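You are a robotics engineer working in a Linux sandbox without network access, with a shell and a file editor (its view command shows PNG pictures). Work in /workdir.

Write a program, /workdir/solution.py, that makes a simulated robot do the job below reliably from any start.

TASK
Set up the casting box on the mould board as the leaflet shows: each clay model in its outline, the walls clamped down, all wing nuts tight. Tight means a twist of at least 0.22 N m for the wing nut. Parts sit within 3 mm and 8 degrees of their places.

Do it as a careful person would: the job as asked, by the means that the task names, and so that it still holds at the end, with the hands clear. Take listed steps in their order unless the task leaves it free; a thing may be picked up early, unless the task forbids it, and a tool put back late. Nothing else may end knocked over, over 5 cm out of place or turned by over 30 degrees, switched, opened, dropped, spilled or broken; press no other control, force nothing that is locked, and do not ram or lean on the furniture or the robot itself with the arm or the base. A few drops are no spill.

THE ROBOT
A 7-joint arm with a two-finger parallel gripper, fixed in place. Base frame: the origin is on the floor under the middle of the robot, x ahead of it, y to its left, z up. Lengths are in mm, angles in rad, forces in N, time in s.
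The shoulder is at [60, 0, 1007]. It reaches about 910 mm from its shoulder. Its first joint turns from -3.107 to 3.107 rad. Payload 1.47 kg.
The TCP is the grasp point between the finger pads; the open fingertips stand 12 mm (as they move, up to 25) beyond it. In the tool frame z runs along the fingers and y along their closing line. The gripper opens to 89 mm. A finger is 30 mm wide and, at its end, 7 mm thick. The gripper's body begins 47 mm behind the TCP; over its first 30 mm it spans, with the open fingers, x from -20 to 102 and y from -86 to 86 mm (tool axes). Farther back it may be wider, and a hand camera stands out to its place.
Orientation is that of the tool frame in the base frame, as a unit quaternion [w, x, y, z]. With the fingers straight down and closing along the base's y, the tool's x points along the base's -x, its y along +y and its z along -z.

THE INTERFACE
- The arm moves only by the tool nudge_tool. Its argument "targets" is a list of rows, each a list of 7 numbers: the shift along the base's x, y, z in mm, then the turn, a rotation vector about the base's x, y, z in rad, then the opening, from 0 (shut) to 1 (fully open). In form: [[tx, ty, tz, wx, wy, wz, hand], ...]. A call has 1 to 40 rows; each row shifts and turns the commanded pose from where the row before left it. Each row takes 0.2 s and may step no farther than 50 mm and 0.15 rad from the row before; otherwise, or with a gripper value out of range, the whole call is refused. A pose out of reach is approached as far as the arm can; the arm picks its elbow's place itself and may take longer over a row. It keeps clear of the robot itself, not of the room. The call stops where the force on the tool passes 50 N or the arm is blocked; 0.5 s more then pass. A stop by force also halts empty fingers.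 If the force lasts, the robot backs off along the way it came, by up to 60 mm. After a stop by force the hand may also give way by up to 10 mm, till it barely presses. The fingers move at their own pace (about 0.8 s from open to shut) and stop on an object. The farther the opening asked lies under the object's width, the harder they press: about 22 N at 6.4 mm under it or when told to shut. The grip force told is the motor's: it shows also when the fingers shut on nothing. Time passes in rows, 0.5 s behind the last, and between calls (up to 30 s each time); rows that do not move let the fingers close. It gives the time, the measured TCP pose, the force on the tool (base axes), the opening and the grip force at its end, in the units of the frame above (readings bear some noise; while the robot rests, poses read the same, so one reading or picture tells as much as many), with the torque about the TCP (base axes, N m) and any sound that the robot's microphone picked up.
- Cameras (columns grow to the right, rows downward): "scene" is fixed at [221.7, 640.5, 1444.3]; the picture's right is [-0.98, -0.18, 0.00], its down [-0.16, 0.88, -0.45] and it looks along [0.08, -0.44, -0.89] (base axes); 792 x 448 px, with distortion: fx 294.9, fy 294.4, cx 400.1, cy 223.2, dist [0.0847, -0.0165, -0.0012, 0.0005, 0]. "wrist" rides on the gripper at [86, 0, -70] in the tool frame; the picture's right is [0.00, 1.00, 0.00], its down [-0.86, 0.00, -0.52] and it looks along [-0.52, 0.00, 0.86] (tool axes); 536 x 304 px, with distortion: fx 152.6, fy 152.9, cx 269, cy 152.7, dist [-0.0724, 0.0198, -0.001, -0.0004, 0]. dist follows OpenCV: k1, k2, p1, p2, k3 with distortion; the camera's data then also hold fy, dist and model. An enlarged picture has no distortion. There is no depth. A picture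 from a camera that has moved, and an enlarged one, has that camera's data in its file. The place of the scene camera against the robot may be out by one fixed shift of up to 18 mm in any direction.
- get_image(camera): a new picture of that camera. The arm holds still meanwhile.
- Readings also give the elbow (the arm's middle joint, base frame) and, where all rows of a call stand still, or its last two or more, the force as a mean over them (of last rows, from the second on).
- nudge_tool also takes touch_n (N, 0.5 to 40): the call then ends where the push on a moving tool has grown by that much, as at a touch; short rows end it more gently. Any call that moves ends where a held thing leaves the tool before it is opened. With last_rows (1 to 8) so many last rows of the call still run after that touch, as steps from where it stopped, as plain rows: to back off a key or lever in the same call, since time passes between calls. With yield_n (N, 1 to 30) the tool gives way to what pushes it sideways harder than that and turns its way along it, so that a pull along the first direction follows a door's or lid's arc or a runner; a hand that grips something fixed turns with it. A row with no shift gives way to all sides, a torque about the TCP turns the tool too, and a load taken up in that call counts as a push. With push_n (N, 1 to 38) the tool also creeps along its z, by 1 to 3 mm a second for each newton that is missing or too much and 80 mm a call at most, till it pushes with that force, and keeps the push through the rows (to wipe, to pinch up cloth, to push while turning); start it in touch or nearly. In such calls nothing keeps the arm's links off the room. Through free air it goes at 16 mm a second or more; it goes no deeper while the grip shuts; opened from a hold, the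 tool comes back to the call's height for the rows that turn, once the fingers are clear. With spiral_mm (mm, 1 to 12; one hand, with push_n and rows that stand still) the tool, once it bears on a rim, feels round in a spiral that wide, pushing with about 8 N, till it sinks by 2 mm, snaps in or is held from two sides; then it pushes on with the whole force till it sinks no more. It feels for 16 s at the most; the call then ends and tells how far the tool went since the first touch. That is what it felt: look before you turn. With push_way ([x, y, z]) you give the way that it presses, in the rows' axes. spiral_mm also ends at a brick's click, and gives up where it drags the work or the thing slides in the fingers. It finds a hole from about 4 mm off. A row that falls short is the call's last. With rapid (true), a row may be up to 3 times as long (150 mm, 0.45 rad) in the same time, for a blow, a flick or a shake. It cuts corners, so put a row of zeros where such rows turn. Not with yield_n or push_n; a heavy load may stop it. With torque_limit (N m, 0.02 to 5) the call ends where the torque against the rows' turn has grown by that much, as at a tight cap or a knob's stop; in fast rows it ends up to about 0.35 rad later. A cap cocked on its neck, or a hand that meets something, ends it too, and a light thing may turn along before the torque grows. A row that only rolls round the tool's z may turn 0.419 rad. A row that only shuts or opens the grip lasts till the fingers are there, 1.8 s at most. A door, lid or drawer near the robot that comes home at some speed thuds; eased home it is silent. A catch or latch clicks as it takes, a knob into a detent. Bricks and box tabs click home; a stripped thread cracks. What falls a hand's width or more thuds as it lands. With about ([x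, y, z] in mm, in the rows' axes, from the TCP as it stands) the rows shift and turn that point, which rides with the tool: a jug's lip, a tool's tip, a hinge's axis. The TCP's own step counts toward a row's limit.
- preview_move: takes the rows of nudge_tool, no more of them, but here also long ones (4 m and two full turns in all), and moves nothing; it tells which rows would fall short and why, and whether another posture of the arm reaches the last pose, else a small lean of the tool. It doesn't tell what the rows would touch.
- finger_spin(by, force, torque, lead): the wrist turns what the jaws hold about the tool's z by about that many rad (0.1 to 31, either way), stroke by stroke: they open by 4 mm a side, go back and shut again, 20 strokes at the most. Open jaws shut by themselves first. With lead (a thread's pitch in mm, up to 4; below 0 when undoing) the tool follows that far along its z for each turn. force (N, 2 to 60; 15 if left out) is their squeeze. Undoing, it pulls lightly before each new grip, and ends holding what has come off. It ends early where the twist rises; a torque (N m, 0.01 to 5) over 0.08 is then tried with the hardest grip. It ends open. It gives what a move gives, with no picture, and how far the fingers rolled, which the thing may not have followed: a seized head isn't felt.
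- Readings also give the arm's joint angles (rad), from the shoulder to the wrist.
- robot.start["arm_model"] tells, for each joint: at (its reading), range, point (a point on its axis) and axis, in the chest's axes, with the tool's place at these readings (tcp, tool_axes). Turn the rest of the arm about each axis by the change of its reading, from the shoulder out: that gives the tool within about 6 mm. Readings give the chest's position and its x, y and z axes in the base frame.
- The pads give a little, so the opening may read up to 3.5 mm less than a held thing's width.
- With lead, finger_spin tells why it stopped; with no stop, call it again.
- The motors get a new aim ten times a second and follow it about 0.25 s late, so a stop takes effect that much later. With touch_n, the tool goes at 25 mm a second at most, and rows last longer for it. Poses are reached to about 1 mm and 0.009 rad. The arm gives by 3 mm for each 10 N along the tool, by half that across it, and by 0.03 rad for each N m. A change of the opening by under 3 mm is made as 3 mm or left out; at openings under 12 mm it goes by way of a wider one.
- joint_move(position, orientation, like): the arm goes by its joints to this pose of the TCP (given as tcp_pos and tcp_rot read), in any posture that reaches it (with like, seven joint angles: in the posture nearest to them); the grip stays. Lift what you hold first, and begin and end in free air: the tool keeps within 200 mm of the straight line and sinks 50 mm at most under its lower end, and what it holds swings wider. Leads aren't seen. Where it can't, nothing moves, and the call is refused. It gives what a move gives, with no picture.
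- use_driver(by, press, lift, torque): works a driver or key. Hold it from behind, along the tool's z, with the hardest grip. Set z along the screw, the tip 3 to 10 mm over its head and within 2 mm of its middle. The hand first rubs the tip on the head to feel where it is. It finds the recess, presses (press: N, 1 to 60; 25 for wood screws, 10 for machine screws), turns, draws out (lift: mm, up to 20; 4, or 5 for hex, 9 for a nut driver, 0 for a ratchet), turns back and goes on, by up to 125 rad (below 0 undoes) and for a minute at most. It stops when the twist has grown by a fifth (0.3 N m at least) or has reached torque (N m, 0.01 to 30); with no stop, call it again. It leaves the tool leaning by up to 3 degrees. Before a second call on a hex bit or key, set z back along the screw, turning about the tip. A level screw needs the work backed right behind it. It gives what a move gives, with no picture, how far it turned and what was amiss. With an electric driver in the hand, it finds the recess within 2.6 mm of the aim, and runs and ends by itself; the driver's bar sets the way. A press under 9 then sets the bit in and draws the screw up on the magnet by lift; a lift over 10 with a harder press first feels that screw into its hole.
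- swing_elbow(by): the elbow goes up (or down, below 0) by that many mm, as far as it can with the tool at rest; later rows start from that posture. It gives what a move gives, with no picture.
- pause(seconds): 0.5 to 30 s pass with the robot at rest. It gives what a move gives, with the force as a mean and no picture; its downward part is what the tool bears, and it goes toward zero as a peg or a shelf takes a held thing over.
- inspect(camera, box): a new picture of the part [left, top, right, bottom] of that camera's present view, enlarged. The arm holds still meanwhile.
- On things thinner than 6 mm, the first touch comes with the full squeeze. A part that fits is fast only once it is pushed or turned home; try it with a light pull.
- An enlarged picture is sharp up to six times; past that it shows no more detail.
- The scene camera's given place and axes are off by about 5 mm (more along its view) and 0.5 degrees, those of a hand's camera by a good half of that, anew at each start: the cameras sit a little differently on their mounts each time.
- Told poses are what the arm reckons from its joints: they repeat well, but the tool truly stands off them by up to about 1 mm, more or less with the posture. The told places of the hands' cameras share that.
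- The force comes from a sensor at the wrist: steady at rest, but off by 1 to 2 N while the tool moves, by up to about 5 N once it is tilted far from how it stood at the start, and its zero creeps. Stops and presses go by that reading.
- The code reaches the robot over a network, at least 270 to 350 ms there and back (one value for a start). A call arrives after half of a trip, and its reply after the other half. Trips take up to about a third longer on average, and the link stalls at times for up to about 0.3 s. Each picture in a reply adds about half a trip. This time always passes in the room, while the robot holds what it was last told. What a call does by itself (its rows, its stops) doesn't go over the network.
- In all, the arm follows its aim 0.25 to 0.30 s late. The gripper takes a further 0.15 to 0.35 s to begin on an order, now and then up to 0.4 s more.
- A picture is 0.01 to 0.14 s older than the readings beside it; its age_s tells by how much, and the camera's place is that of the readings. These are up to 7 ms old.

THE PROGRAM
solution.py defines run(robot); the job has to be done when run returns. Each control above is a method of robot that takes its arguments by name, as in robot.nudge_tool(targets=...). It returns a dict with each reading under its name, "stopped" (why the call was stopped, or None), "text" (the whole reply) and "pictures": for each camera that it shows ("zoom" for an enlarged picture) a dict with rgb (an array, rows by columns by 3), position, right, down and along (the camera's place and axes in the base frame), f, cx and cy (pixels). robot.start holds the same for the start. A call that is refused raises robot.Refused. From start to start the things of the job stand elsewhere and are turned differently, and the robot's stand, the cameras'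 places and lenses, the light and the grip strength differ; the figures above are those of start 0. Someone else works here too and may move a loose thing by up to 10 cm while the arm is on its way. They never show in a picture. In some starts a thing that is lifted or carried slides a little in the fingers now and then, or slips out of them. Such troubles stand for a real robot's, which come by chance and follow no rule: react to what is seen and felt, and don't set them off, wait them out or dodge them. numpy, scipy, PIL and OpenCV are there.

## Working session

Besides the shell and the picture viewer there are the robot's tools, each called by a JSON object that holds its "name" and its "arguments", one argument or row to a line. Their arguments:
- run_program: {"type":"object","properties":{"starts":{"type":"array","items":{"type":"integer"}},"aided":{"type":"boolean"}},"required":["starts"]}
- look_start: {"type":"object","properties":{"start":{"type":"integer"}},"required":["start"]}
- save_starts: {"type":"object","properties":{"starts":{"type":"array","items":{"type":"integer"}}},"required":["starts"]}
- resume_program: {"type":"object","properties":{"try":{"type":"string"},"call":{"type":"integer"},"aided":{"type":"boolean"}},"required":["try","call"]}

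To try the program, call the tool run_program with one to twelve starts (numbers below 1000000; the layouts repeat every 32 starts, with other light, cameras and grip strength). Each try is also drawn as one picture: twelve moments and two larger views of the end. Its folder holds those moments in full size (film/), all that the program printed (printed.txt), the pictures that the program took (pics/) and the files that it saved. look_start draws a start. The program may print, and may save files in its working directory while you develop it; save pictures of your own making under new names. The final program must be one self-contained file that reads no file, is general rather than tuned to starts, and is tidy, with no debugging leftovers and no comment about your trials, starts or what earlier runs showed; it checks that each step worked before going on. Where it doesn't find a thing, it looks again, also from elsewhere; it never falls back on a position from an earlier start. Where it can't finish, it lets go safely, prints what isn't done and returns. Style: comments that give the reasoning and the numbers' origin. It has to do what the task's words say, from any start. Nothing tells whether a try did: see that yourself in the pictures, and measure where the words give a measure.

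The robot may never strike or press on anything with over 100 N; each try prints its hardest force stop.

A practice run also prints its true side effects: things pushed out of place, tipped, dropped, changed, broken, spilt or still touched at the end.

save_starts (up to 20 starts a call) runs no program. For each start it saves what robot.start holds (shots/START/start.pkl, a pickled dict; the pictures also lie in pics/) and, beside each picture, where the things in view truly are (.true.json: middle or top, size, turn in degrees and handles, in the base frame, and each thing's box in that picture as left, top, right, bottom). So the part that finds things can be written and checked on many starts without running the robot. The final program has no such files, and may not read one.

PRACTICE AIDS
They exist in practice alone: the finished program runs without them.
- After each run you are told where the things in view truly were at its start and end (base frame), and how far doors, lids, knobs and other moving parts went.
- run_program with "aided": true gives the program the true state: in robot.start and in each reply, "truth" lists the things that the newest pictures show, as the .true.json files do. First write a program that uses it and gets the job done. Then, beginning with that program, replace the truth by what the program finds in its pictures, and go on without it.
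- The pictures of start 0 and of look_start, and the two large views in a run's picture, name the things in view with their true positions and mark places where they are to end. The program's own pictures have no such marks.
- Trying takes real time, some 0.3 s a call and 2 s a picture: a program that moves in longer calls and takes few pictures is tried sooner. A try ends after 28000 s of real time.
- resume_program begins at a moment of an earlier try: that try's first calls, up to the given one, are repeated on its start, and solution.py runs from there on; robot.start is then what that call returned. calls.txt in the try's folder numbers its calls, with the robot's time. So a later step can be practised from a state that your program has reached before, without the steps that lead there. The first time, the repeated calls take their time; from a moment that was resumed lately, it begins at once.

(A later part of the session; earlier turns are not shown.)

View /tmp/m.png

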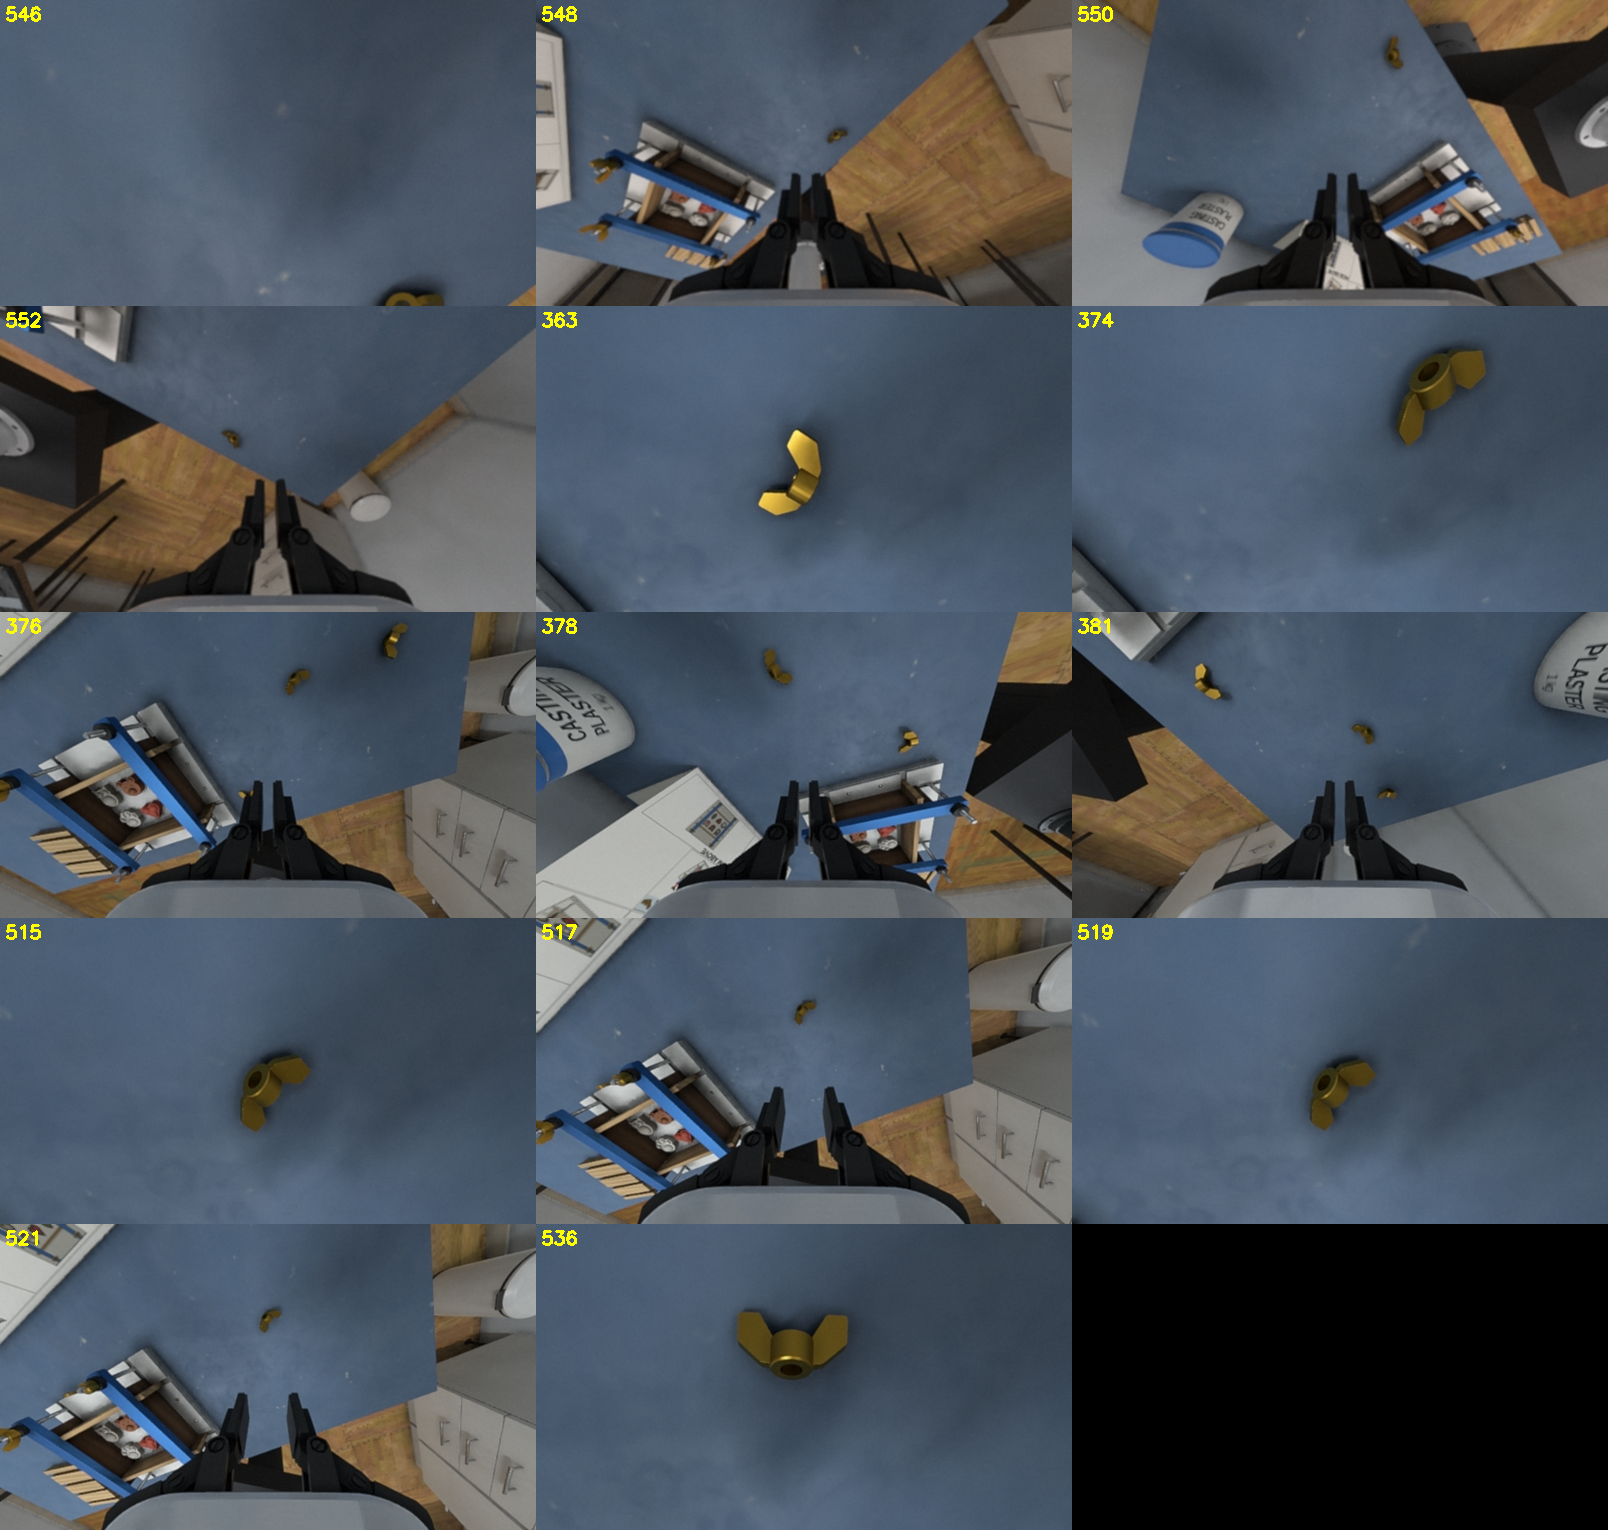

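```bash
cd /workdir && ls && wc -l dev/p*.py solution.py && cat mk.sh && cat dev/p2.py dev/p4.py
```

```text
dev
mk.sh
mont.py
pics
runs
shots
solution.py
start0
t1.py
   358 dev/p1.py
   118 dev/p2.py
   182 dev/p3.py
   202 dev/p4.py
   179 dev/p5.py
   158 dev/p6.py
   156 dev/p7.py
   308 dev/p8.py
   220 dev/p9.py
  1943 solution.py
  3824 total
cd /workdir; cat dev/p[0-9].py ${1:+dev/$1.py} > solution.py; python3 -c "import solution"

# ---------------------------------------------------------------------------
# The kit. Its sizes were measured in close-ups from the hand camera.
# Board frame: origin in the middle of its top, x along the long grooves,
# y toward the row of animals.
# ---------------------------------------------------------------------------
BOARD_HALF, BOARD_THICK = (142.0, 137.0), 18.0
GROOVE_X, GROOVE_Y, GROOVE_HALF, GROOVE_DEPTH = 100.0, 72.0, 5.25, 6.0
STUD_Y, STUD_TOP = 118.0, 84.2
STUDS = [(sx * GROOVE_X, sy * STUD_Y) for sy in (1, -1) for sx in (-1, 1)]
MODEL_THICK, WALL_HEIGHT, BAR_THICK, WASHER_THICK = 12.0, 52.0, 12.0, 8.0
WALL_TOP = WALL_HEIGHT - GROOVE_DEPTH
NUT_HEIGHT, NUT_SPAN, NUT_HUB = 21.0, 42.0, 8.0
PITCH = 1.25    # the studs are M8
THREAD_START = 7.7    # a nut slides down its stud until it is this far above its washer


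def leaf_outline():
    t = np.linspace(-1, 1, 25)[:-1]
    half = np.c_[12.8 * (1 - t * t) ** 0.75, 22.8 * t]
    return [np.vstack([half, -half])]


# Each model's place on the board and the convex pieces of its outline.
MODELS = {
    "owl": ((-60, 32), [oval(0, -6, 17), oval(0, 9, 16, 11)] + mirrored([(15.6, 23.6), (15.4, 11), (5.2, 18)])),
    "bear": ((0, 32), [oval(0, -3, 19, 17)] + mirrored(oval(14, 13, 7, sides=24))),
    "pig": ((60, 32), [oval(0, -2, 19, 17)] + mirrored([(19.8, 19.6), (17.4, 4), (4.3, 13)])),
    "paw": ((-60, -32), [oval(0, -6.2, 17, 14), rect(-12, 12, 0, 13)]
            + mirrored(oval(14.8, 5.6, 6.7, 7.8, 24), oval(6, 14.7, 6.2, 6.9, 24))),
    "heart": ((0, -32), [np.array([(0, -20.9), (18, -0.1), (0, 7), (-18, -0.1)])] + mirrored(oval(9.5, 7, 11))),
    "leaf": ((60, -32), leaf_outline()),
}


def wall_shape(half_length, slot, slots_up):
    """A 9 mm board with two slots, 10.7 mm wide and half its height deep, chamfered at their mouths."""
    a, b, c, h = slot - 5.35, slot + 5.35, 2.0, WALL_HEIGHT
    pieces = [np.array([(-a, 0), (a, 0), (a, h - c), (a - c, h), (c - a, h), (-a, h - c)]),
              rect(-half_length, half_length, 0, 25.4)]
    pieces += mirrored([(b, 0), (half_length, 0), (half_length, h), (b + c, h), (b, h - c)])
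    return Shape([(p if slots_up else (0, h) + p * (1, -1), -4.5, 4.5, STANDING) for p in pieces],
                 step=2.0, bevel=0.3)


def bar_shape():
    t = np.linspace(0, np.pi / 2, 6)
    corner = np.c_[128.5 + 4.5 * np.cos(t), 7.5 + 4.5 * np.sin(t)]
    outline = np.vstack([corner, corner[::-1] * (-1, 1), -corner, corner[::-1] * (1, -1)])
    return Shape([(outline, 0, BAR_THICK)], [(s * STUD_Y, 0, BAR_THICK, 4.75, 1) for s in (1, -1)],
                 step=2.5, bevel=0.15)


def nut_shape():
    """The origin is in the middle of the hub's foot, the wings spread along x."""
    wing = [(7, 1), (12.1, 2), (NUT_SPAN / 2, 9.9), (NUT_SPAN / 2, NUT_HEIGHT), (12.9, NUT_HEIGHT), (7, 11)]
    return Shape([(oval(0, 0, NUT_HUB, sides=28), 0, 10.9)] + [(w, -2, 2, STANDING) for w in mirrored(wing)],
                 [(0, 0, 0, 4.25, -1), (0, 0, 10.9, 4.25, 1)], step=1.0, bevel=0.15)


def board_shape():
    def fields(half, groove):
        return [(-half, -groove - GROOVE_HALF), (GROOVE_HALF - groove, groove - GROOVE_HALF),
                (groove + GROOVE_HALF, half)]

    x, y = BOARD_HALF
    prisms = [(rect(-x, x, -y, y), -BOARD_THICK, -GROOVE_DEPTH)]
    prisms += [(rect(*a, *b), -BOARD_THICK, 0) for a in fields(x, GROOVE_X) for b in fields(y, GROOVE_Y)]
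    return Shape(prisms, step=3.0, bevel=0.3)


SHAPES = {name: Shape([(p, 0, MODEL_THICK) for p in pieces]) for name, (_, pieces) in MODELS.items()}
SHAPES.update({
    "long wall": wall_shape(124.0, GROOVE_X, True),
    "short wall": wall_shape(96.0, GROOVE_Y, False),
    "bar": bar_shape(),
    "washer": Shape([(oval(0, 0, 11), 0, WASHER_THICK)], [(0, 0, WASHER_THICK, 4.6, 1)], bevel=0.3),
    "nut": nut_shape(),
    # The leaflet is an A3 sheet on a card stand, leaning back by 25 degrees.
    "leaflet": Shape([([(-97, 0), (97, 0), (29, 269)], -210, 210, flat(0, 0, 0, np.pi / 2) @ STANDING)], step=5.0),
    "tub": Shape([(oval(0, 0, 62), 0, 102), (oval(0, 0, 66.5), 102, 113)], step=4.0),
})
BOARD = board_shape()
RACK = Shape([(rect(-57, 57, -88, 88), 0, 17)], step=50)
# A stud ends in a 1 mm chamfer.
STUD = Shape([(oval(0, 0, 3.95, sides=20), 0, STUD_TOP - 1)], [(0, 0, STUD_TOP, 3.0, 1)], step=2.0)


class Outlines:
    """The lines printed on the board, which run 1.5 mm outside the models. They are fitted like a shape."""
    lines = True

    def __init__(self):
        points, tangents = [], []
        for name, (place, _) in MODELS.items():
            shape = SHAPES[name]
            foot = np.flatnonzero(shape.face_b[:, 2] < -0.5)
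            line = shape.point[foot] + 1.5 * shape.face_a[foot]
            clear = np.linalg.norm(line[:, None] - shape.point[foot], axis=2).min(1) > 1.45
            points.append(line[clear] + (*place, 0))
            tangents.append(shape.tangent[foot][clear])
        self.point, self.tangent = np.vstack(points), np.vstack(tangents)

    def edges_seen(self, T, picture, screens=()):
        return np.flatnonzero(picture.shows(apply(T, self.point), 4))


OUTLINES = Outlines()

# The places of the parts in the board frame, in the leaflet's order.
KIT = {name: [flat(*place, 0)] for name, (place, _) in MODELS.items()}
KIT.update({
    "long wall": [flat(0, side * GROOVE_Y, -GROOVE_DEPTH) for side in (1, -1)],
    "short wall": [flat(side * GROOVE_X, 0, -GROOVE_DEPTH, np.pi / 2) for side in (1, -1)],
    "bar": [flat(side * GROOVE_X, 0, WALL_TOP, np.pi / 2) for side in (1, -1)],
    "washer": [flat(x, y, WALL_TOP + BAR_THICK) for x, y in STUDS],
    "nut": [flat(x, y, WALL_TOP + BAR_THICK + WASHER_THICK) for x, y in STUDS],
})


# ---------------------------------------------------------------------------
# Finding the board, and calibrating the hand camera on it.
# ---------------------------------------------------------------------------
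TABLE_HEIGHTS = (710.0, 740.0, 770.0)    # what work tables measure; the board's size tells the true one


def plan_view(picture, image, frame, half, step):
    """The image as it lies on the xy plane of a frame, and its pixels per mm there (0 out of view)."""
    x, y = np.meshgrid(*(np.arange(-h, h + 0.01, step) for h in half))
    points = apply(frame, np.dstack([x, y, 0 * x]))
    return picture.sample(image, picture.project(points)), picture.shows(points, 2) * picture.pixels_per_mm(points)


def spot_board(picture, around, reach):
    """The best match of a white plate with four grey grooves in a wide picture: (correlation, pose)."""
    step, half = 5.0, 215.0
    whiteness = np.sqrt(picture.rgb.min(2).astype(np.float32))
    x, y = np.meshgrid(*[np.arange(-half, half + 0.01, step / 2)] * 2)
    best = (-1.0, None)
    for z in np.add(TABLE_HEIGHTS, BOARD_THICK):
        view, seen = plan_view(picture, whiteness, flat(*around[:2], z), [reach + half] * 2, step)
        view = np.where(seen, view, np.median(whiteness)).astype(np.float32)
        for yaw in np.radians(np.arange(0, 180, 4)):
            u, v = np.abs(x * np.cos(yaw) + y * np.sin(yaw)), np.abs(y * np.cos(yaw) - x * np.sin(yaw))
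            beyond = np.maximum(u - BOARD_HALF[0], v - BOARD_HALF[1])
            groove = (np.abs(u - GROOVE_X) < GROOVE_HALF) | (np.abs(v - GROOVE_Y) < GROOVE_HALF)
            plate = cv2.GaussianBlur((beyond < 0) * (1 - 0.5 * groove), (0, 0), 1)[::2, ::2]
            area = beyond[::2, ::2] < 14    # the plate and a dark rim of table round it
            plate = (plate - plate[area].mean()) * area
            match, mean, square = (cv2.matchTemplate(image, kernel.astype(np.float32), cv2.TM_CCORR)
                                   for image, kernel in ((view, plate), (view, area / area.sum()),
                                                         (view * view, area / area.sum())))
            match /= np.linalg.norm(plate) * np.sqrt(area.sum() * (square - mean * mean).clip(1))
            _, score, _, cell = cv2.minMaxLoc(match)
            if score > best[0]:
                best = score, flat(*(around[:2] + step * np.array(cell) - reach), z, yaw)
    return best


def fit_outlines(picture, guesses, reach):
    """The board's pose as one close picture shows it, if it lies within reach of one of the guesses."""
    shifts = grid((1, 0, 0), (0, 1, 0), reach, reach, 1.5)
    fits = [refine(OUTLINES, T, [picture], (8, 8, 15, 0.02, 0.02, 0.1), reaches=(3.5, 2.5, 1.8, 1.2, 0.8, 0.6))
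            for T in sweep(OUTLINES, guesses, shifts, [picture], 1.0, keep=4)]
    return max(fits, key=lambda fit: fit.support)


def calibrate(pictures, boards):
    """The camera's correction and the board's pose with which all pictures agree.

    boards: the board's pose as each picture shows it without a correction.
    """
    start = flat(*np.mean([T[:3, 3] for T in boards], axis=0), yaw_of(boards[0]))
    matches = []
    for picture, T in zip(pictures, boards):
        points = apply(T, OUTLINES.point)
        uv, normals, weight = picture.find_edges(points, OUTLINES.tangent @ T[:3, :3].T, 0.6, lines=True)
        good = (weight > 0.3) & picture.shows(points, 4)
        matches.append((picture, OUTLINES.point[good], uv[good],
                        normals[good] / picture.pixels_per_mm(points[good])[:, None]))

    def unpack(x):
        return pose(x[:3], x[3:6]), stepped(start, x[6:], np.eye(3))

    def misses(x):
        correction, board = unpack(x)
        out = []
        for picture, points, uv, normals in matches:
            picture.correct(correction)
            out.append(((picture.project(apply(board, points)) - uv) * normals).sum(1))
        return np.concatenate(out)

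    # The board lies level: its two tilts stay at 0.
    free = np.delete(np.eye(12), (9, 10), axis=1) * ([1] * 3 + [0.01] * 3 + [1] * 3 + [0.01])
    solution = optimize.least_squares(lambda x: misses(free @ x), np.zeros(10), loss="soft_l1", f_scale=0.3)
    return (*unpack(free @ solution.x), np.sqrt(np.mean(misses(free @ solution.x) ** 2)))


# ---------------------------------------------------------------------------
# Finding things that rest on a level surface: their outlines are matched against
# a plan view of the pictures' edges, and the best matches are fitted in full.
# ---------------------------------------------------------------------------
PLAN_STEP = 1.5


class Rest:
    """One way for a shape to rest on a surface at z = 0, centred on the z axis."""

    def __init__(self, kind, turn=np.eye(4), period=2 * np.pi, level=None):
        """period: the turn about the vertical after which it looks the same.

        level: the height of the edges to match, if it isn't that of most edges that show from above.
        """
        shape, R = SHAPES[kind], turn[:3, :3]
        x, y, _ = apply(turn, shape.middle)
        self.T = shifted(turn, (-x, -y, -apply(turn, shape.vertices)[:, 2].min()))
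        if level == 0:
            edges = np.flatnonzero(shape.point[:, 2] < 0.1)
        else:
            edges = shape.edges_from(apply(inv(self.T), (1, 2, 5000)))
            edges = edges[np.maximum(shape.face_a[edges] @ R[2], shape.face_b[edges] @ R[2]) > 0.1]
        points, tangents = apply(self.T, shape.point[edges]), shape.tangent[edges] @ R.T
        self.level = 2 * round(np.median(points[:, 2]) / 2) if level is None else level
        near = (np.abs(points[:, 2] - self.level) < 8) & (np.abs(tangents[:, 2]) < 0.7)
        self.points = points[near] @ (1, 1j, 0)
        self.ways = np.exp(2j * np.angle(tangents[near] @ (1, 1j, 0)))
        # Turns are tried so finely that the outline's tips move by 3 mm.
        self.yaws = np.linspace(0, period, int(period * np.abs(self.points).max() / 3) + 1, endpoint=False)


def shadow(things, eye, frame, half):
    """The cells of a plan view that things cover as seen from the eye, with a rim of 2 mm."""
    mask = np.zeros([int(2 * h / PLAN_STEP) + 1 for h in half[::-1]], np.uint8)
    eye = apply(inv(frame), eye)
    for shape, T in things:
        for corners in shape.corners:
            corners = apply(inv(frame) @ T, corners)
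            flattened = eye[:2] + (corners - eye)[:, :2] * eye[2] / (eye[2] - corners[:, 2:]).clip(20)
            cv2.fillConvexPoly(mask, cv2.convexHull(np.round((flattened + half) / PLAN_STEP).astype(np.int32)), 1)
    return cv2.dilate(mask, np.ones((3, 3), np.uint8)) > 0


def edge_field(pictures, frame, half, known):
    """The edges on a frame's plane as complex numbers: strength from 0 to 1, and twice their direction."""
    total, weights = 0, 1e-9
    for picture in pictures:
        tone, scale = plan_view(picture, picture.tone, frame, half, PLAN_STEP)
        gx, gy = (cv2.Sobel(tone, -1, i, 1 - i, scale=1 / 8) for i in (1, 0))
        field = ((gy - 1j * gx) ** 2).sum(2)
        strength = np.sqrt(np.abs(field)) + 1e-6
        # Where pictures overlap, the one with the finest pixels counts most.
        weight = scale ** 4 * ~shadow(picture.screens + known, picture.eye, frame, half)
        total, weights = total + weight * field / strength / (strength + 0.3), weights + weight
    return ndimage.gaussian_filter(total / weights, 0.8).astype(np.complex64)


class Search:
    """Looks for shapes on the plane of a frame, within half (x, y) of its origin, beside the known things."""

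    def __init__(self, pictures, frame, half, known):
        self.pictures, self.frame, self.half = pictures, frame, np.array(half, float)
        # What lies under the plane is background.
        self.known = [(shape, T) for shape, T in known if apply(T, shape.vertices)[:, 2].max() > frame[2, 3] + 1]
        self.spectra = {}

    def matches(self, rest, keep):
        """The poses at which the outline matches best, with their scores."""
        if rest.level not in self.spectra:
            field = edge_field(self.pictures, self.frame @ flat(0, 0, rest.level), self.half, self.known)
            self.spectra[rest.level] = fft.fft2(field, [fft.next_fast_len(n) for n in field.shape])
        spectrum = self.spectra[rest.level]
        best, best_yaw = np.zeros(spectrum.shape, np.float32), np.zeros(spectrum.shape, np.float32)
        for yaw in rest.yaws:
            cells = np.round(-rest.points * np.exp(1j * yaw) / PLAN_STEP)
            template = np.zeros_like(spectrum)
            np.add.at(template, (cells.imag.astype(int) % best.shape[0], cells.real.astype(int) % best.shape[1]),
                      np.conj(rest.ways * np.exp(2j * yaw)) / len(cells))
            score = fft.ifft2(fft.fft2(template) * spectrum).real
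            best_yaw[score > best] = yaw
            best = np.maximum(best, score)
        found = []
        for _ in range(keep):
            _, score, _, (x, y) = cv2.minMaxLoc(best)
            place = flat(*(PLAN_STEP * np.array((x, y)) - self.half), 0, best_yaw[y, x])
            found.append((score, self.frame @ place @ rest.T))
            # A long thing also matches all along itself.
            axes = int(max(6, rest.points.real.max() / 2.5) / PLAN_STEP), int(5 / PLAN_STEP)
            cv2.ellipse(best, (x, y), axes, float(np.degrees(best_yaw[y, x])), 0, 360, 0, -1)
        return [(score, T) for score, T in found if score > 0.08]

    def find(self, kind, keep, tilt=0.003):
        """The best matches of a kind of thing, which may be off level by tilt, as (merit, fitted pose).

        The merit adds half the match's score to the fit's support: the true thing gets 0.8 to 1.3.
        """
        shape, fits = SHAPES[kind], []
        for rest in RESTS[kind]:
            for score, T in self.matches(rest, keep):
                picture = max(self.pictures, key=lambda p: len(shape.edges_seen(T, p, self.known)) ** 2
                              * p.pixels_per_mm(T[:3, 3]))
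                fit = refine(shape, T, [picture], (5, 5, 0.3 + 20 * tilt, tilt, tilt, 0.2), screens=self.known,
                             reaches=(3.5, 2.5, 1.8, 1.2, 0.8, 0.6))
                # A thing of which less than half is in view can't be told from a look-alike.
                in_view = min(1, 2 * fit.count / len(shape.edges_from(apply(inv(fit.T), picture.eye))))
                fits.append((fit.support * in_view + score / 2, fit.T))
        return fits


# A nut that lies on its side rolls onto one wing, by 14.7 degrees.
RESTS = {name: [Rest(name, period=np.pi if name == "leaf" else 2 * np.pi)] for name in MODELS}
RESTS.update({
    "long wall": [Rest("long wall", period=np.pi)],
    "short wall": [Rest("short wall", period=np.pi)],
    "bar": [Rest("bar", period=np.pi)],
    "washer": [Rest("washer", period=0)],
    "nut": [Rest("nut", pose(turn=(0, roll, 0)) @ STANDING) for roll in (0.257, -0.257)]
           + [Rest("nut", period=np.pi, level=16)],    # midway between the tops of hub and wings
    "leaflet": [Rest("leaflet", flat(0, 0, 0, yaw), np.pi, level=0) for yaw in (0, np.pi)],
    "tub": [Rest("tub", period=0, level=0)],
})
```

```bash
cd /workdir && cat dev/p1.py dev/p3.py
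```

```text
import contextlib
import functools
import itertools

import cv2
import numpy as np
from scipy import fft, ndimage, optimize
from scipy.spatial.transform import Rotation

# ---------------------------------------------------------------------------
# Poses are 4 x 4 matrices; lengths are in mm, angles in rad.
# ---------------------------------------------------------------------------
UP = np.array([0.0, 0.0, 1.0])


def pose(p=(0, 0, 0), turn=(0, 0, 0)):
    """The pose at p, turned by the rotation vector turn."""
    T = np.eye(4)
    T[:3, :3] = Rotation.from_rotvec(turn).as_matrix()
    T[:3, 3] = p
    return T


def flat(x, y, z, yaw=0.0):
    return pose((x, y, z), (0, 0, yaw))


def inv(T):
    return np.linalg.inv(T)


def apply(T, points):
    return np.asarray(points, float) @ T[:3, :3].T + T[:3, 3]


def rotvec(T):
    return Rotation.from_matrix(T[:3, :3]).as_rotvec()


def yaw_of(T):
    return np.arctan2(T[1, 0], T[0, 0])


def lean_of(T):
    """The angle between a pose's z axis and the vertical."""
    return np.arccos(np.clip(T[2, 2], -1, 1))


def wrap(angle, period=2 * np.pi):
    return (angle + period / 2) % period - period / 2


def unit(v):
    v = np.asarray(v, float)
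    return v / np.maximum(np.linalg.norm(v, axis=-1, keepdims=True), 1e-9)


def shifted(T, shift):
    """T moved by a shift in the outer frame."""
    return pose(shift) @ T


def box(points, T, margin):
    """The corners of a box round points that are given in the frame T."""
    return apply(T, list(itertools.product(*zip(points.min(0) - margin, points.max(0) + margin))))


def stepped(T, step, axes):
    """T shifted by step[:3] and turned about its origin by step[3:], both given in axes."""
    out = T.copy()
    out[:3, :3] = Rotation.from_rotvec(axes @ step[3:]).as_matrix() @ T[:3, :3]
    out[:3, 3] += axes @ step[:3]
    return out


def difference(T, start, axes):
    """The step that leads from start to T (the inverse of stepped)."""
    return np.r_[axes.T @ (T[:3, 3] - start[:3, 3]), axes.T @ rotvec(T @ inv(start))]


# ---------------------------------------------------------------------------
# Shapes: unions of convex prisms, with the edges that a camera can see.
# ---------------------------------------------------------------------------
def oval(x, y, a, b=None, sides=40):
    t = np.linspace(0, 2 * np.pi, sides, endpoint=False)
    return np.c_[x + a * np.cos(t), y + (b or a) * np.sin(t)]


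def rect(x0, x1, y0, y1):
    return np.array([[x0, y0], [x1, y0], [x1, y1], [x0, y1]], float)


def mirrored(*polygons):
    """The polygons and their mirror images across x = 0."""
    return [np.array(p, float) * (s, 1) for p in polygons for s in (1, -1)]


# Stands a prism that is drawn in x and y up, so that its drawing lies in x and z.
STANDING = pose(turn=(np.pi / 2, 0, 0))


class Shape:
    lines = False

    def __init__(self, prisms, holes=(), step=1.5, bevel=0.0):
        """prisms: (convex polygon, from z, to z[, frame]); holes: rims as (x, y, z, radius, facing).

        The edges are sampled every step mm. bevel is how far rounding sets an edge back.
        """
        self.hulls, self.corners, samples = [], [], []
        for polygon, z0, z1, *frame in prisms:
            samples.append(self._add_prism(np.array(polygon, float), z0, z1, *frame or [np.eye(4)], step))
        samples = np.vstack(samples)
        point, _, face_a, face_b = np.split(samples[:, :12], 4, axis=1)
        # An edge that lies inside the union or flush in a neighbour's face doesn't show.
        buried = self.holds(point + 0.2 * face_a - 0.1 * face_b) | self.holds(point + 0.2 * face_b - 0.1 * face_a)
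        samples[:, :3] -= bevel * unit(face_a + face_b) * samples[:, 12:]
        samples = [samples[~buried]]
        for x, y, z, radius, facing in holes:
            t = np.linspace(0, 2 * np.pi, 28, endpoint=False)
            out = np.c_[np.cos(t), np.sin(t), 0 * t]
            face = np.tile(facing * UP, (len(t), 1))
            samples.append(np.c_[(x, y, z) + radius * out, np.cross(UP, out), face, face, 1 + 0 * t])
        samples = np.vstack(samples)
        self.point, self.tangent, self.face_a, self.face_b = np.split(samples[:, :12], 4, axis=1)
        self.sharp = samples[:, 12] > 0
        self.bevel = bevel
        self.vertices = np.vstack(self.corners)
        self.middle = (self.vertices.min(0) + self.vertices.max(0)) / 2
        self.radius = np.linalg.norm(self.vertices - self.middle, axis=1).max()

    def _add_prism(self, a, z0, z1, frame, step):
        if cv2.contourArea(a.astype(np.float32), True) < 0:
            a = a[::-1]
        low, high = (np.c_[a, np.full(len(a), z)] for z in (z0, z1))
        side = unit(np.cross(np.roll(low, -1, 0) - low, UP))
        edges = []
        for i in range(len(a)):
            j = (i + 1) % len(a)
            # Sides that meet at under 25 degrees stand for one curved face.
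            edges += [(low[i], low[j], side[i], -UP, 1), (high[i], high[j], side[i], UP, 1),
                      (low[j], high[j], side[i], side[j], side[i] @ side[j] < 0.9)]
        samples = []
        for p, q, face_a, face_b, sharp in edges:
            n = max(1, round(np.linalg.norm(q - p) / step))
            points = apply(frame, p + (np.arange(n)[:, None] + 0.5) / n * (q - p))
            ways = np.array([unit(q - p), face_a, face_b]) @ frame[:3, :3].T
            samples.append(np.c_[points, np.tile(np.r_[ways.ravel(), sharp], (n, 1))])
        normals = np.vstack([side, UP, -UP]) @ frame[:3, :3].T
        self.hulls.append((normals, (normals * apply(frame, np.vstack([low, high[0], low[0]]))).sum(1)))
        self.corners.append(apply(frame, np.vstack([low, high])))
        return np.vstack(samples)

    def holds(self, points):
        return np.any([(points @ normals.T < offsets).all(1) for normals, offsets in self.hulls], axis=0)

    def hides(self, points, eye, margin):
        """Which points the shape, grown by margin, hides from the eye (all in its own frame)."""
        ray, hidden = eye - points, np.zeros(len(points), bool)
        if (np.linalg.norm(np.cross(unit(ray), self.middle - eye), axis=1) > self.radius + 2).all():
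            return hidden
        for normals, offsets in self.hulls:
            rate = ray @ normals.T + 1e-9
            cut = (offsets + margin - points @ normals.T) / rate
            enter = np.where(rate < 0, cut, 0).max(1).clip(0)
            hidden |= np.where(rate > 0, cut, 1).min(1).clip(None, 1) > enter
        return hidden

    def edges_from(self, eye):
        """Indices of the edge samples that show from a point in the shape's own frame."""
        ray = eye - self.point
        front_a, front_b = (ray * self.face_a).sum(1) > 0, (ray * self.face_b).sum(1) > 0
        seen = np.flatnonzero(np.where(self.sharp, front_a | front_b, front_a != front_b))
        return seen[~self.hides(self.point[seen], eye, -0.15 - self.bevel)]

    def edges_seen(self, T, picture, screens=()):
        """Indices of the edge samples that show in a picture with the shape at T.

        screens: other things, as (shape, pose), that may stand in the way.
        """
        shown = picture.shows(apply(T, self.point), 4)
        if not shown.any():
            return np.flatnonzero(shown)
        seen = self.edges_from(apply(inv(T), picture.eye))
        seen = seen[shown[seen]]
        for shape, place in picture.screens + list(screens):
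            to_screen = inv(place)
            seen = seen[~shape.hides(apply(to_screen @ T, self.point[seen]), apply(to_screen, picture.eye), 0.7)]
        return seen


# ---------------------------------------------------------------------------
# Pictures, and fitting shapes to the edges in them.
# ---------------------------------------------------------------------------
def told_camera(data):
    T = np.eye(4)
    u, _, v = np.linalg.svd(np.array([data["right"], data["down"], data["along"]]).T)
    T[:3, :3], T[:3, 3] = u @ v, data["position"]
    return T


class Picture:
    def __init__(self, data, correction=np.eye(4), screens=()):
        """correction: the camera's true pose in the frame of its told pose. screens: the fingers."""
        self.rgb, self.screens = data["rgb"], list(screens)
        self.f = np.array([data["f"], data.get("fy", data["f"])])
        self.centre = np.array([data["cx"], data["cy"]]) - 0.5    # told from the first pixel's corner
        self.dist = data.get("dist")
        self.told = told_camera(data)
        self.correct(correction)
        # The square root evens out the contrast of edges in light and in shade.
        self.tone = cv2.GaussianBlur(np.sqrt(self.rgb.astype(np.float32) + 8), (0, 0), 0.9)
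        self._tensors = {}

    def correct(self, correction):
        self.camera = self.told @ correction
        self.eye = self.camera[:3, 3]

    def local(self, points):
        return (points - self.eye) @ self.camera[:3, :3]

    def project(self, points):
        X = self.local(np.asarray(points, float))
        xy = X[..., :2] / np.maximum(X[..., 2:], 1e-3)
        if self.dist is not None:
            k1, k2, p1, p2, k3 = self.dist
            x, y = xy[..., 0].clip(-4, 4), xy[..., 1].clip(-4, 4)
            r2 = x * x + y * y
            k = 1 + r2 * (k1 + r2 * (k2 + r2 * k3))
            k = np.where(r2 < 5, k, 9)    # the lens polynomial means nothing far outside the view
            xy = np.stack([x * k + 2 * p1 * x * y + p2 * (r2 + 2 * x * x),
                           y * k + 2 * p2 * x * y + p1 * (r2 + 2 * y * y)], -1)
        return xy * self.f + self.centre

    def shows(self, points, border=0):
        uv = self.project(points)
        size = np.array(self.rgb.shape[1::-1])
        return (self.local(points)[..., 2] > 5) & (uv >= border).all(-1) & (uv <= size - 1 - border).all(-1)

    def pixels_per_mm(self, points):
        return self.f[0] / self.local(points)[..., 2]

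    def sample(self, image, pixels):
        uv = pixels.astype(np.float32)
        return cv2.remap(image, uv[..., 0], uv[..., 1], cv2.INTER_LINEAR, borderMode=cv2.BORDER_REPLICATE)

    def across(self, points, tangents):
        """The pixels of edge points and the edges' normals in the picture."""
        uv = self.project(points)
        return uv, unit(self.project(points + 0.2 * tangents) - uv)[:, ::-1] * (1, -1)

    def edge_score(self, pixels, normals, blur):
        """From 0 to 1: how well the picture, blurred by so many pixels, shows an edge with this normal."""
        blur = max(1, round(blur))
        if blur not in self._tensors:
            tone = cv2.GaussianBlur(self.tone, (0, 0), blur)
            gx, gy = (cv2.Sobel(tone, -1, i, 1 - i, scale=blur / 8) for i in (1, 0))
            self._tensors[blur] = np.dstack([(gx * gx).sum(2), (gx * gy).sum(2), (gy * gy).sum(2)])
        xx, xy, yy = np.moveaxis(self.sample(self._tensors[blur], pixels), -1, 0)
        nx, ny = normals.T
        over = xx * nx * nx + 2 * xy * nx * ny + yy * ny * ny
        strength = (np.sqrt(over.clip(0)) - 1.5 * np.sqrt((xx + yy - over).clip(0))).clip(0)
        return strength / (strength + 0.3)

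    def find_edges(self, points, tangents, reach, lines=False):
        """Looks reach mm to both sides of predicted edge points (or of thin dark lines).

        Returns the pixels found, the normals, and a weight from 0 to 1 for each.
        """
        uv, normals = self.across(points, tangents)
        span = np.maximum(reach * self.pixels_per_mm(points), 2.0)
        steps = np.arange(-np.ceil(span.max()) - 2, np.ceil(span.max()) + 2.1, 0.5)
        profile = self.sample(self.tone, uv[:, None] + steps[:, None] * normals[:, None])
        if lines:
            strength = ndimage.gaussian_filter1d(profile.mean(2), 2.0, axis=1, order=2).clip(0) * 16
        else:
            strength = np.linalg.norm(np.gradient(profile, axis=1), axis=2) * 2
        left, mid, right = strength[:, :-2], strength[:, 1:-1], strength[:, 2:]
        near = np.exp(-(steps[1:-1] / span[:, None]) ** 2) * (np.abs(steps[1:-1]) <= span[:, None])
        merit = (mid >= left) & (mid > right) & (mid > 0.08)
        merit = merit * mid / (mid + 0.4) * near
        best = (np.arange(len(uv)), merit.argmax(1))
        left, mid, right = left[best], mid[best], right[best]
        offset = steps[1:-1][best[1]] + 0.25 * (right - left) / np.maximum(2 * mid - left - right, 1e-6)
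        weight = np.where(merit[best] > 0, mid / (mid + 0.2), 0)
        return uv + np.where(weight > 0, offset, 0)[:, None] * normals, normals, weight


class Fit:
    """A fitted pose. support: the share of the edges in view that were found where it puts them."""

    def __init__(self, T, support, count):
        self.T, self.support, self.count = T, support, count


def refine(shape, T, pictures, spread, axes=np.eye(3), expected=None, screens=(),
           reaches=(2.5, 1.8, 1.2, 0.8, 0.6, 0.5)):
    """Gauss-Newton fit of a shape's edges, starting at T and searching ever less far.

    spread: how far the pose may be from expected (three shifts and three turns, in axes).
    """
    expected = T if expected is None else expected
    nudges = np.diag([0.1] * 3 + [0.002] * 3)
    support = count = 0
    for reach in reaches:
        matches = []
        for picture in pictures:
            seen = shape.edges_seen(T, picture, screens)
            if len(seen):
                points = apply(T, shape.point[seen])
                found = picture.find_edges(points, shape.tangent[seen] @ T[:3, :3].T, reach, shape.lines)
                matches.append((picture, shape.point[seen], picture.pixels_per_mm(points), *found))
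        if not matches:
            return Fit(T, 0, 0)

        def misses(T):
            return np.concatenate([((p.project(apply(T, points)) - uv) * normals).sum(1) / scale
                                   for p, points, scale, uv, normals, _ in matches])

        trust = np.concatenate([m[-1] for m in matches])
        for _ in range(2):
            miss = misses(T)
            J = np.array([(misses(stepped(T, n, axes)) - miss) / n.sum() for n in nudges]).T
            # Neighbouring samples share their errors, so each counts as good to 0.5 mm only.
            weight = trust / (1 + (miss / (0.4 * reach)) ** 2) / 0.5 ** 2
            prior = 1 / np.square(spread)
            step = -np.linalg.solve(J.T * weight @ J + np.diag(prior),
                                    J.T @ (weight * miss) + prior * difference(T, expected, axes))
            T = stepped(T, step, axes)
        # An edge counts as found within 0.45 mm, or within 0.7 pixels where those are coarser.
        slack = np.maximum(0.45, 0.7 / np.concatenate([m[2] for m in matches]))
        support, count = np.mean((trust > 0.3) & (np.abs(misses(T)) < slack)), len(trust)
    return Fit(T, support, count)


def sweep(shape, poses, shifts, pictures, blur, screens=(), keep=3):
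    """Tries each pose with each shift on pictures blurred by blur mm; gives the best poses, shifted."""
    results = []
    for T in poses:
        total, count = np.zeros(len(shifts)), 0
        for picture in pictures:
            seen = shape.edges_seen(T, picture, screens)
            seen = seen[::max(1, len(seen) // 120)]
            if len(seen):
                points = apply(T, shape.point[seen])
                _, normals = picture.across(points, shape.tangent[seen] @ T[:3, :3].T)
                scale = picture.pixels_per_mm(points).mean()
                total += picture.edge_score(picture.project(points + shifts[:, None]), normals, blur * scale).sum(1)
                count += len(seen)
        results.append((total.max() / (count + 10), shifted(T, shifts[total.argmax()])))
    return [T for _, T in sorted(results, key=lambda r: -r[0])[:keep]]


def grid(a, b, half_a, half_b, step):
    """Shifts along the directions a and b."""
    i, j = np.meshgrid(*(step * np.arange(-int(h / step), int(h / step) + 1) for h in (half_a, half_b)))
    return i.reshape(-1, 1) * np.asarray(a, float) + j.reshape(-1, 1) * np.asarray(b, float)


# ---------------------------------------------------------------------------
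# The hand and the arm.
# ---------------------------------------------------------------------------
FULL_GAP = 88.7
FINGERS_DOWN = pose(turn=(0, np.pi, 0))
STILL = np.zeros(6)    # a row that doesn't move


def tip_length(gap):
    """How far the fingertips stand beyond the TCP: they swing on 55 mm links, from 12 out to 25 mm."""
    return np.sqrt(55.0 ** 2 - (gap / 2 - 8.9) ** 2) - 30.0


def box_points(x, y, z, step):
    """Points on the faces of a box, at most step apart."""
    axes = [np.linspace(a, b, int(abs(b - a) / step) + 2) for a, b in (x, y, z)]
    points = np.stack(np.meshgrid(*axes), -1).reshape(-1, 3)
    return points[(np.isclose(points, points.min(0)) | np.isclose(points, points.max(0))).any(1)]


def finger_boxes(gap):
    """A finger is 32 mm wide, 7 mm thick over its last 18 mm and 12 mm thick above."""
    tip = tip_length(gap)
    return [((-16, 16), (side * gap / 2, side * (gap / 2 + thick)), (tip - top, tip - bottom))
            for side in (1, -1) for thick, bottom, top in ((7, 0, 18), (12, 18, 45))]


@functools.lru_cache(None)
def finger_shape(gap):
    return Shape([(rect(*x, *y), *z) for x, y, z in finger_boxes(gap)], step=20)


@functools.lru_cache(None)
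def finger_points(gap):
    return np.vstack([box_points(*box, 3.0) for box in finger_boxes(gap)])


@functools.lru_cache(None)
def body_points(gap):
    """The rest of the hand in the tool frame, as measured in pictures of it."""
    tip = tip_length(gap)
    boxes = [((-22, 22), (-51, 51), (-90, -47)), ((-37, 37), (-51, 51), (-190, -90)),
             ((-57, -34), (-30, 30), (-120, -78)),    # the cable box
             ((69, 107), (-19, 19), (-103, -64)), ((37, 90), (-10, 10), (-150, -95))]    # camera and bracket
    boxes += [((-14, 14), (side * gap / 2, side * (gap / 2 + out)), (tip - 90, tip - above))    # the links
              for side in (1, -1) for out, above in ((20, 42), (31, 56), (42, 68))]
    return np.vstack([box_points(*box, 10.0) for box in boxes])


# The last links, in the tool frame with the wrist at 0: the sixth joint lies 247 mm behind
# the TCP and 76 mm toward the robot.
WRIST_POINTS = np.vstack([box_points((-45, 45), (-45, 45), (-290, -190), 12.0),
                          box_points((-121, -45), (-75, 75), (-292, -202), 12.0)])


class Failed(Exception):
    """A step didn't work."""


class Arm:
    def __init__(self, robot):
        self.robot = robot
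        self._read(robot.start)
        self.aim = self.T
        self.hand = min(1.0, self.gap / FULL_GAP)
        model, chest = robot.start["arm_model"], np.array(robot.start["chest position"])
        self.zero, self.limits = np.array(model["at"]), np.array(model["range"])
        self.points, self.axes = np.array(model["point"]) + chest, unit(model["axis"])
        self.shoulder = self.points[0]
        self.home = pose(np.array(model["tcp"]) + chest)
        self.home[:3, :3] = Rotation.from_matrix(np.array(model["tool_axes"]).T).as_matrix()

    def _read(self, reply):
        w, x, y, z = reply["tcp_rot"]
        self.T = pose(reply["tcp_pos"], Rotation.from_quat([x, y, z, w]).as_rotvec())
        self.gap, self.joints = reply["finger_gap"], np.array(reply["joint angles"])
        self.force, self.torque = np.array(reply["force"]), np.array(reply["wrist_torque"])
        self.stopped, self.text = reply["stopped"], reply["text"]
        return reply

    def call(self, control, **arguments):
        try:
            return self._read(getattr(self.robot, control)(**arguments))
        except self.robot.Refused as refusal:
            raise Failed(f"the robot refused a move ({refusal})") from refusal

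    # A tool pose is described by the bearing, radius and height of the TCP about the shoulder,
    # the wrist's angle, and the lean from the vertical. Paths that are straight in these
    # keep the same distance from the robot and never cross the wrist's end stop.
    def polar(self, T):
        x, y = T[:2, 3] - self.shoulder[:2]
        bearing, axis = np.arctan2(y, x), np.cross(-UP, T[:3, 2])
        lean = unit(axis) * np.arctan2(np.linalg.norm(axis), -T[2, 2])
        yaw = yaw_of(pose(turn=-lean) @ T @ FINGERS_DOWN)
        return np.r_[bearing, np.hypot(x, y), T[2, 3], wrap(bearing - yaw - np.pi), lean[:2]]

    def cartesian(self, polar):
        bearing, radius, z, wrist, *lean = polar
        x, y = self.shoulder[:2] + radius * np.array([np.cos(bearing), np.sin(bearing)])
        return pose((x, y, z), (*lean, 0)) @ flat(0, 0, 0, bearing - wrist - np.pi) @ FINGERS_DOWN

    def radius(self, point):
        return np.linalg.norm(point[:2] - self.shoulder[:2])

    def posture(self, T):
        """The joints for a tool pose with the elbow straight up (third joint at 0); None if out of reach."""
        bearing, radius, _, wrist, *_ = self.polar(T)
        bend = np.interp(radius, (200, 700), (2.9, 0.9))
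        q = np.array([bearing, 1.35 - 0.6 * bend, 0, bend, 0, 1.0, wrist])
        for _ in range(25):
            turns = Rotation.from_rotvec(self.axes * (q - self.zero)[:, None]).as_matrix()
            chain, axes, points = np.eye(4), [], []
            for R, axis, point in zip(turns, self.axes, self.points):
                axes.append(chain[:3, :3] @ axis)
                points.append(apply(chain, point))
                chain = chain @ np.vstack([np.c_[R, point - R @ point], (0, 0, 0, 1)])
            tool = chain @ self.home
            # Lengths count in units of 300 mm, about a link, to be of a size with the angles.
            error = difference(T, tool, np.eye(3)) / (300, 300, 300, 1, 1, 1)
            if np.linalg.norm(error) < 1e-3:
                inside = (q > self.limits[:, 0] + 0.02).all() and (q < self.limits[:, 1] - 0.02).all()
                return q if inside and q[3] > 0.6 else None    # the arm is stretched straight at 0.4
            J = np.c_[np.cross(axes, tool[:3, 3] - points) / 300, axes].T
            J[:, 2] = 0
            q = q + np.clip(J.T @ np.linalg.solve(J @ J.T + 1e-3 * np.eye(6), error), -0.4, 0.4)
        return None

    def path(self, start, target, step=45.0, turn=0.135):
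        """The poses after start on the way to target."""
        a, b = self.polar(start), self.polar(target)
        b[0] = a[0] + wrap(b[0] - a[0])
        length = np.linalg.norm(target[:3, 3] - start[:3, 3])
        if length < 80 and np.linalg.norm(rotvec(target @ inv(start))) < 0.3:
            way = difference(target, start, np.eye(3))
            n = int(max(length / step, np.linalg.norm(way[3:]) / turn)) + 1
            return [stepped(start, way * (i + 1) / n, np.eye(3)) for i in range(n)]
        d = b - a
        length = np.linalg.norm([d[0] * max(a[1], b[1]), d[1], d[2]])
        n = int(max(length / step, np.hypot(d[0] - d[3], 1.5 * np.linalg.norm(d[4:])) / turn) * 1.05) + 1
        return [self.cartesian(a + d * (i + 1) / n) for i in range(n)]

    def rows(self, steps, gaps=None, **options):
        """Runs steps of the commanded pose, each with its own opening if gaps are given."""
        hands = np.clip(np.divide(gaps, FULL_GAP), 0, 1) if gaps else [self.hand] * len(steps)
        rows = [[*map(float, step), float(hand)] for step, hand in zip(steps, hands)]
        for i in range(0, len(rows), 40):
            self.call("nudge_tool", targets=rows[i:i + 40], **options)
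            self.hand = rows[i:i + 40][-1][6]
            if self.stopped:
                self.aim = self.T
                break
            for row in rows[i:i + 40]:
                self.aim = stepped(self.aim, np.array(row[:6]), np.eye(3))

    def follow(self, poses, rest=2, **options):
        """Moves through the poses; rest rows at the end let the lagging motors arrive."""
        steps = [difference(b, a, np.eye(3)) for a, b in zip([self.aim] + poses, poses)]
        self.rows(steps + [STILL] * rest, **options)

    def move(self, target, step=45.0, turn=0.135, **options):
        self.follow(self.path(self.aim, target, step, turn), **options)

    def error(self, target):
        way = difference(target, self.T, np.eye(3))
        return np.linalg.norm(way[:3]), np.linalg.norm(way[3:])

    def settle(self):
        """At rest in free air the tool is where it was told to go, give or take 0.5 mm: this keeps aim true."""
        self.aim = stepped(self.aim, 0.3 * difference(self.T, self.aim, np.eye(3)), np.eye(3))

    def set_gap(self, gap):
        self.rows([STILL] * 2, [gap] * 2)

    def straighten(self, target):
        """Goes to target by the joints, ending with the elbow over the arm's plane."""
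        q = self.posture(target)
        if q is not None:
            x, y, z, w = Rotation.from_matrix(target[:3, :3]).as_quat()
            with contextlib.suppress(Failed):    # the posture only helps, so a refusal does no harm
                self.call("joint_move", position=target[:3, 3].tolist(), orientation=[w, x, y, z], like=q.tolist())
                self.aim = self.T
```

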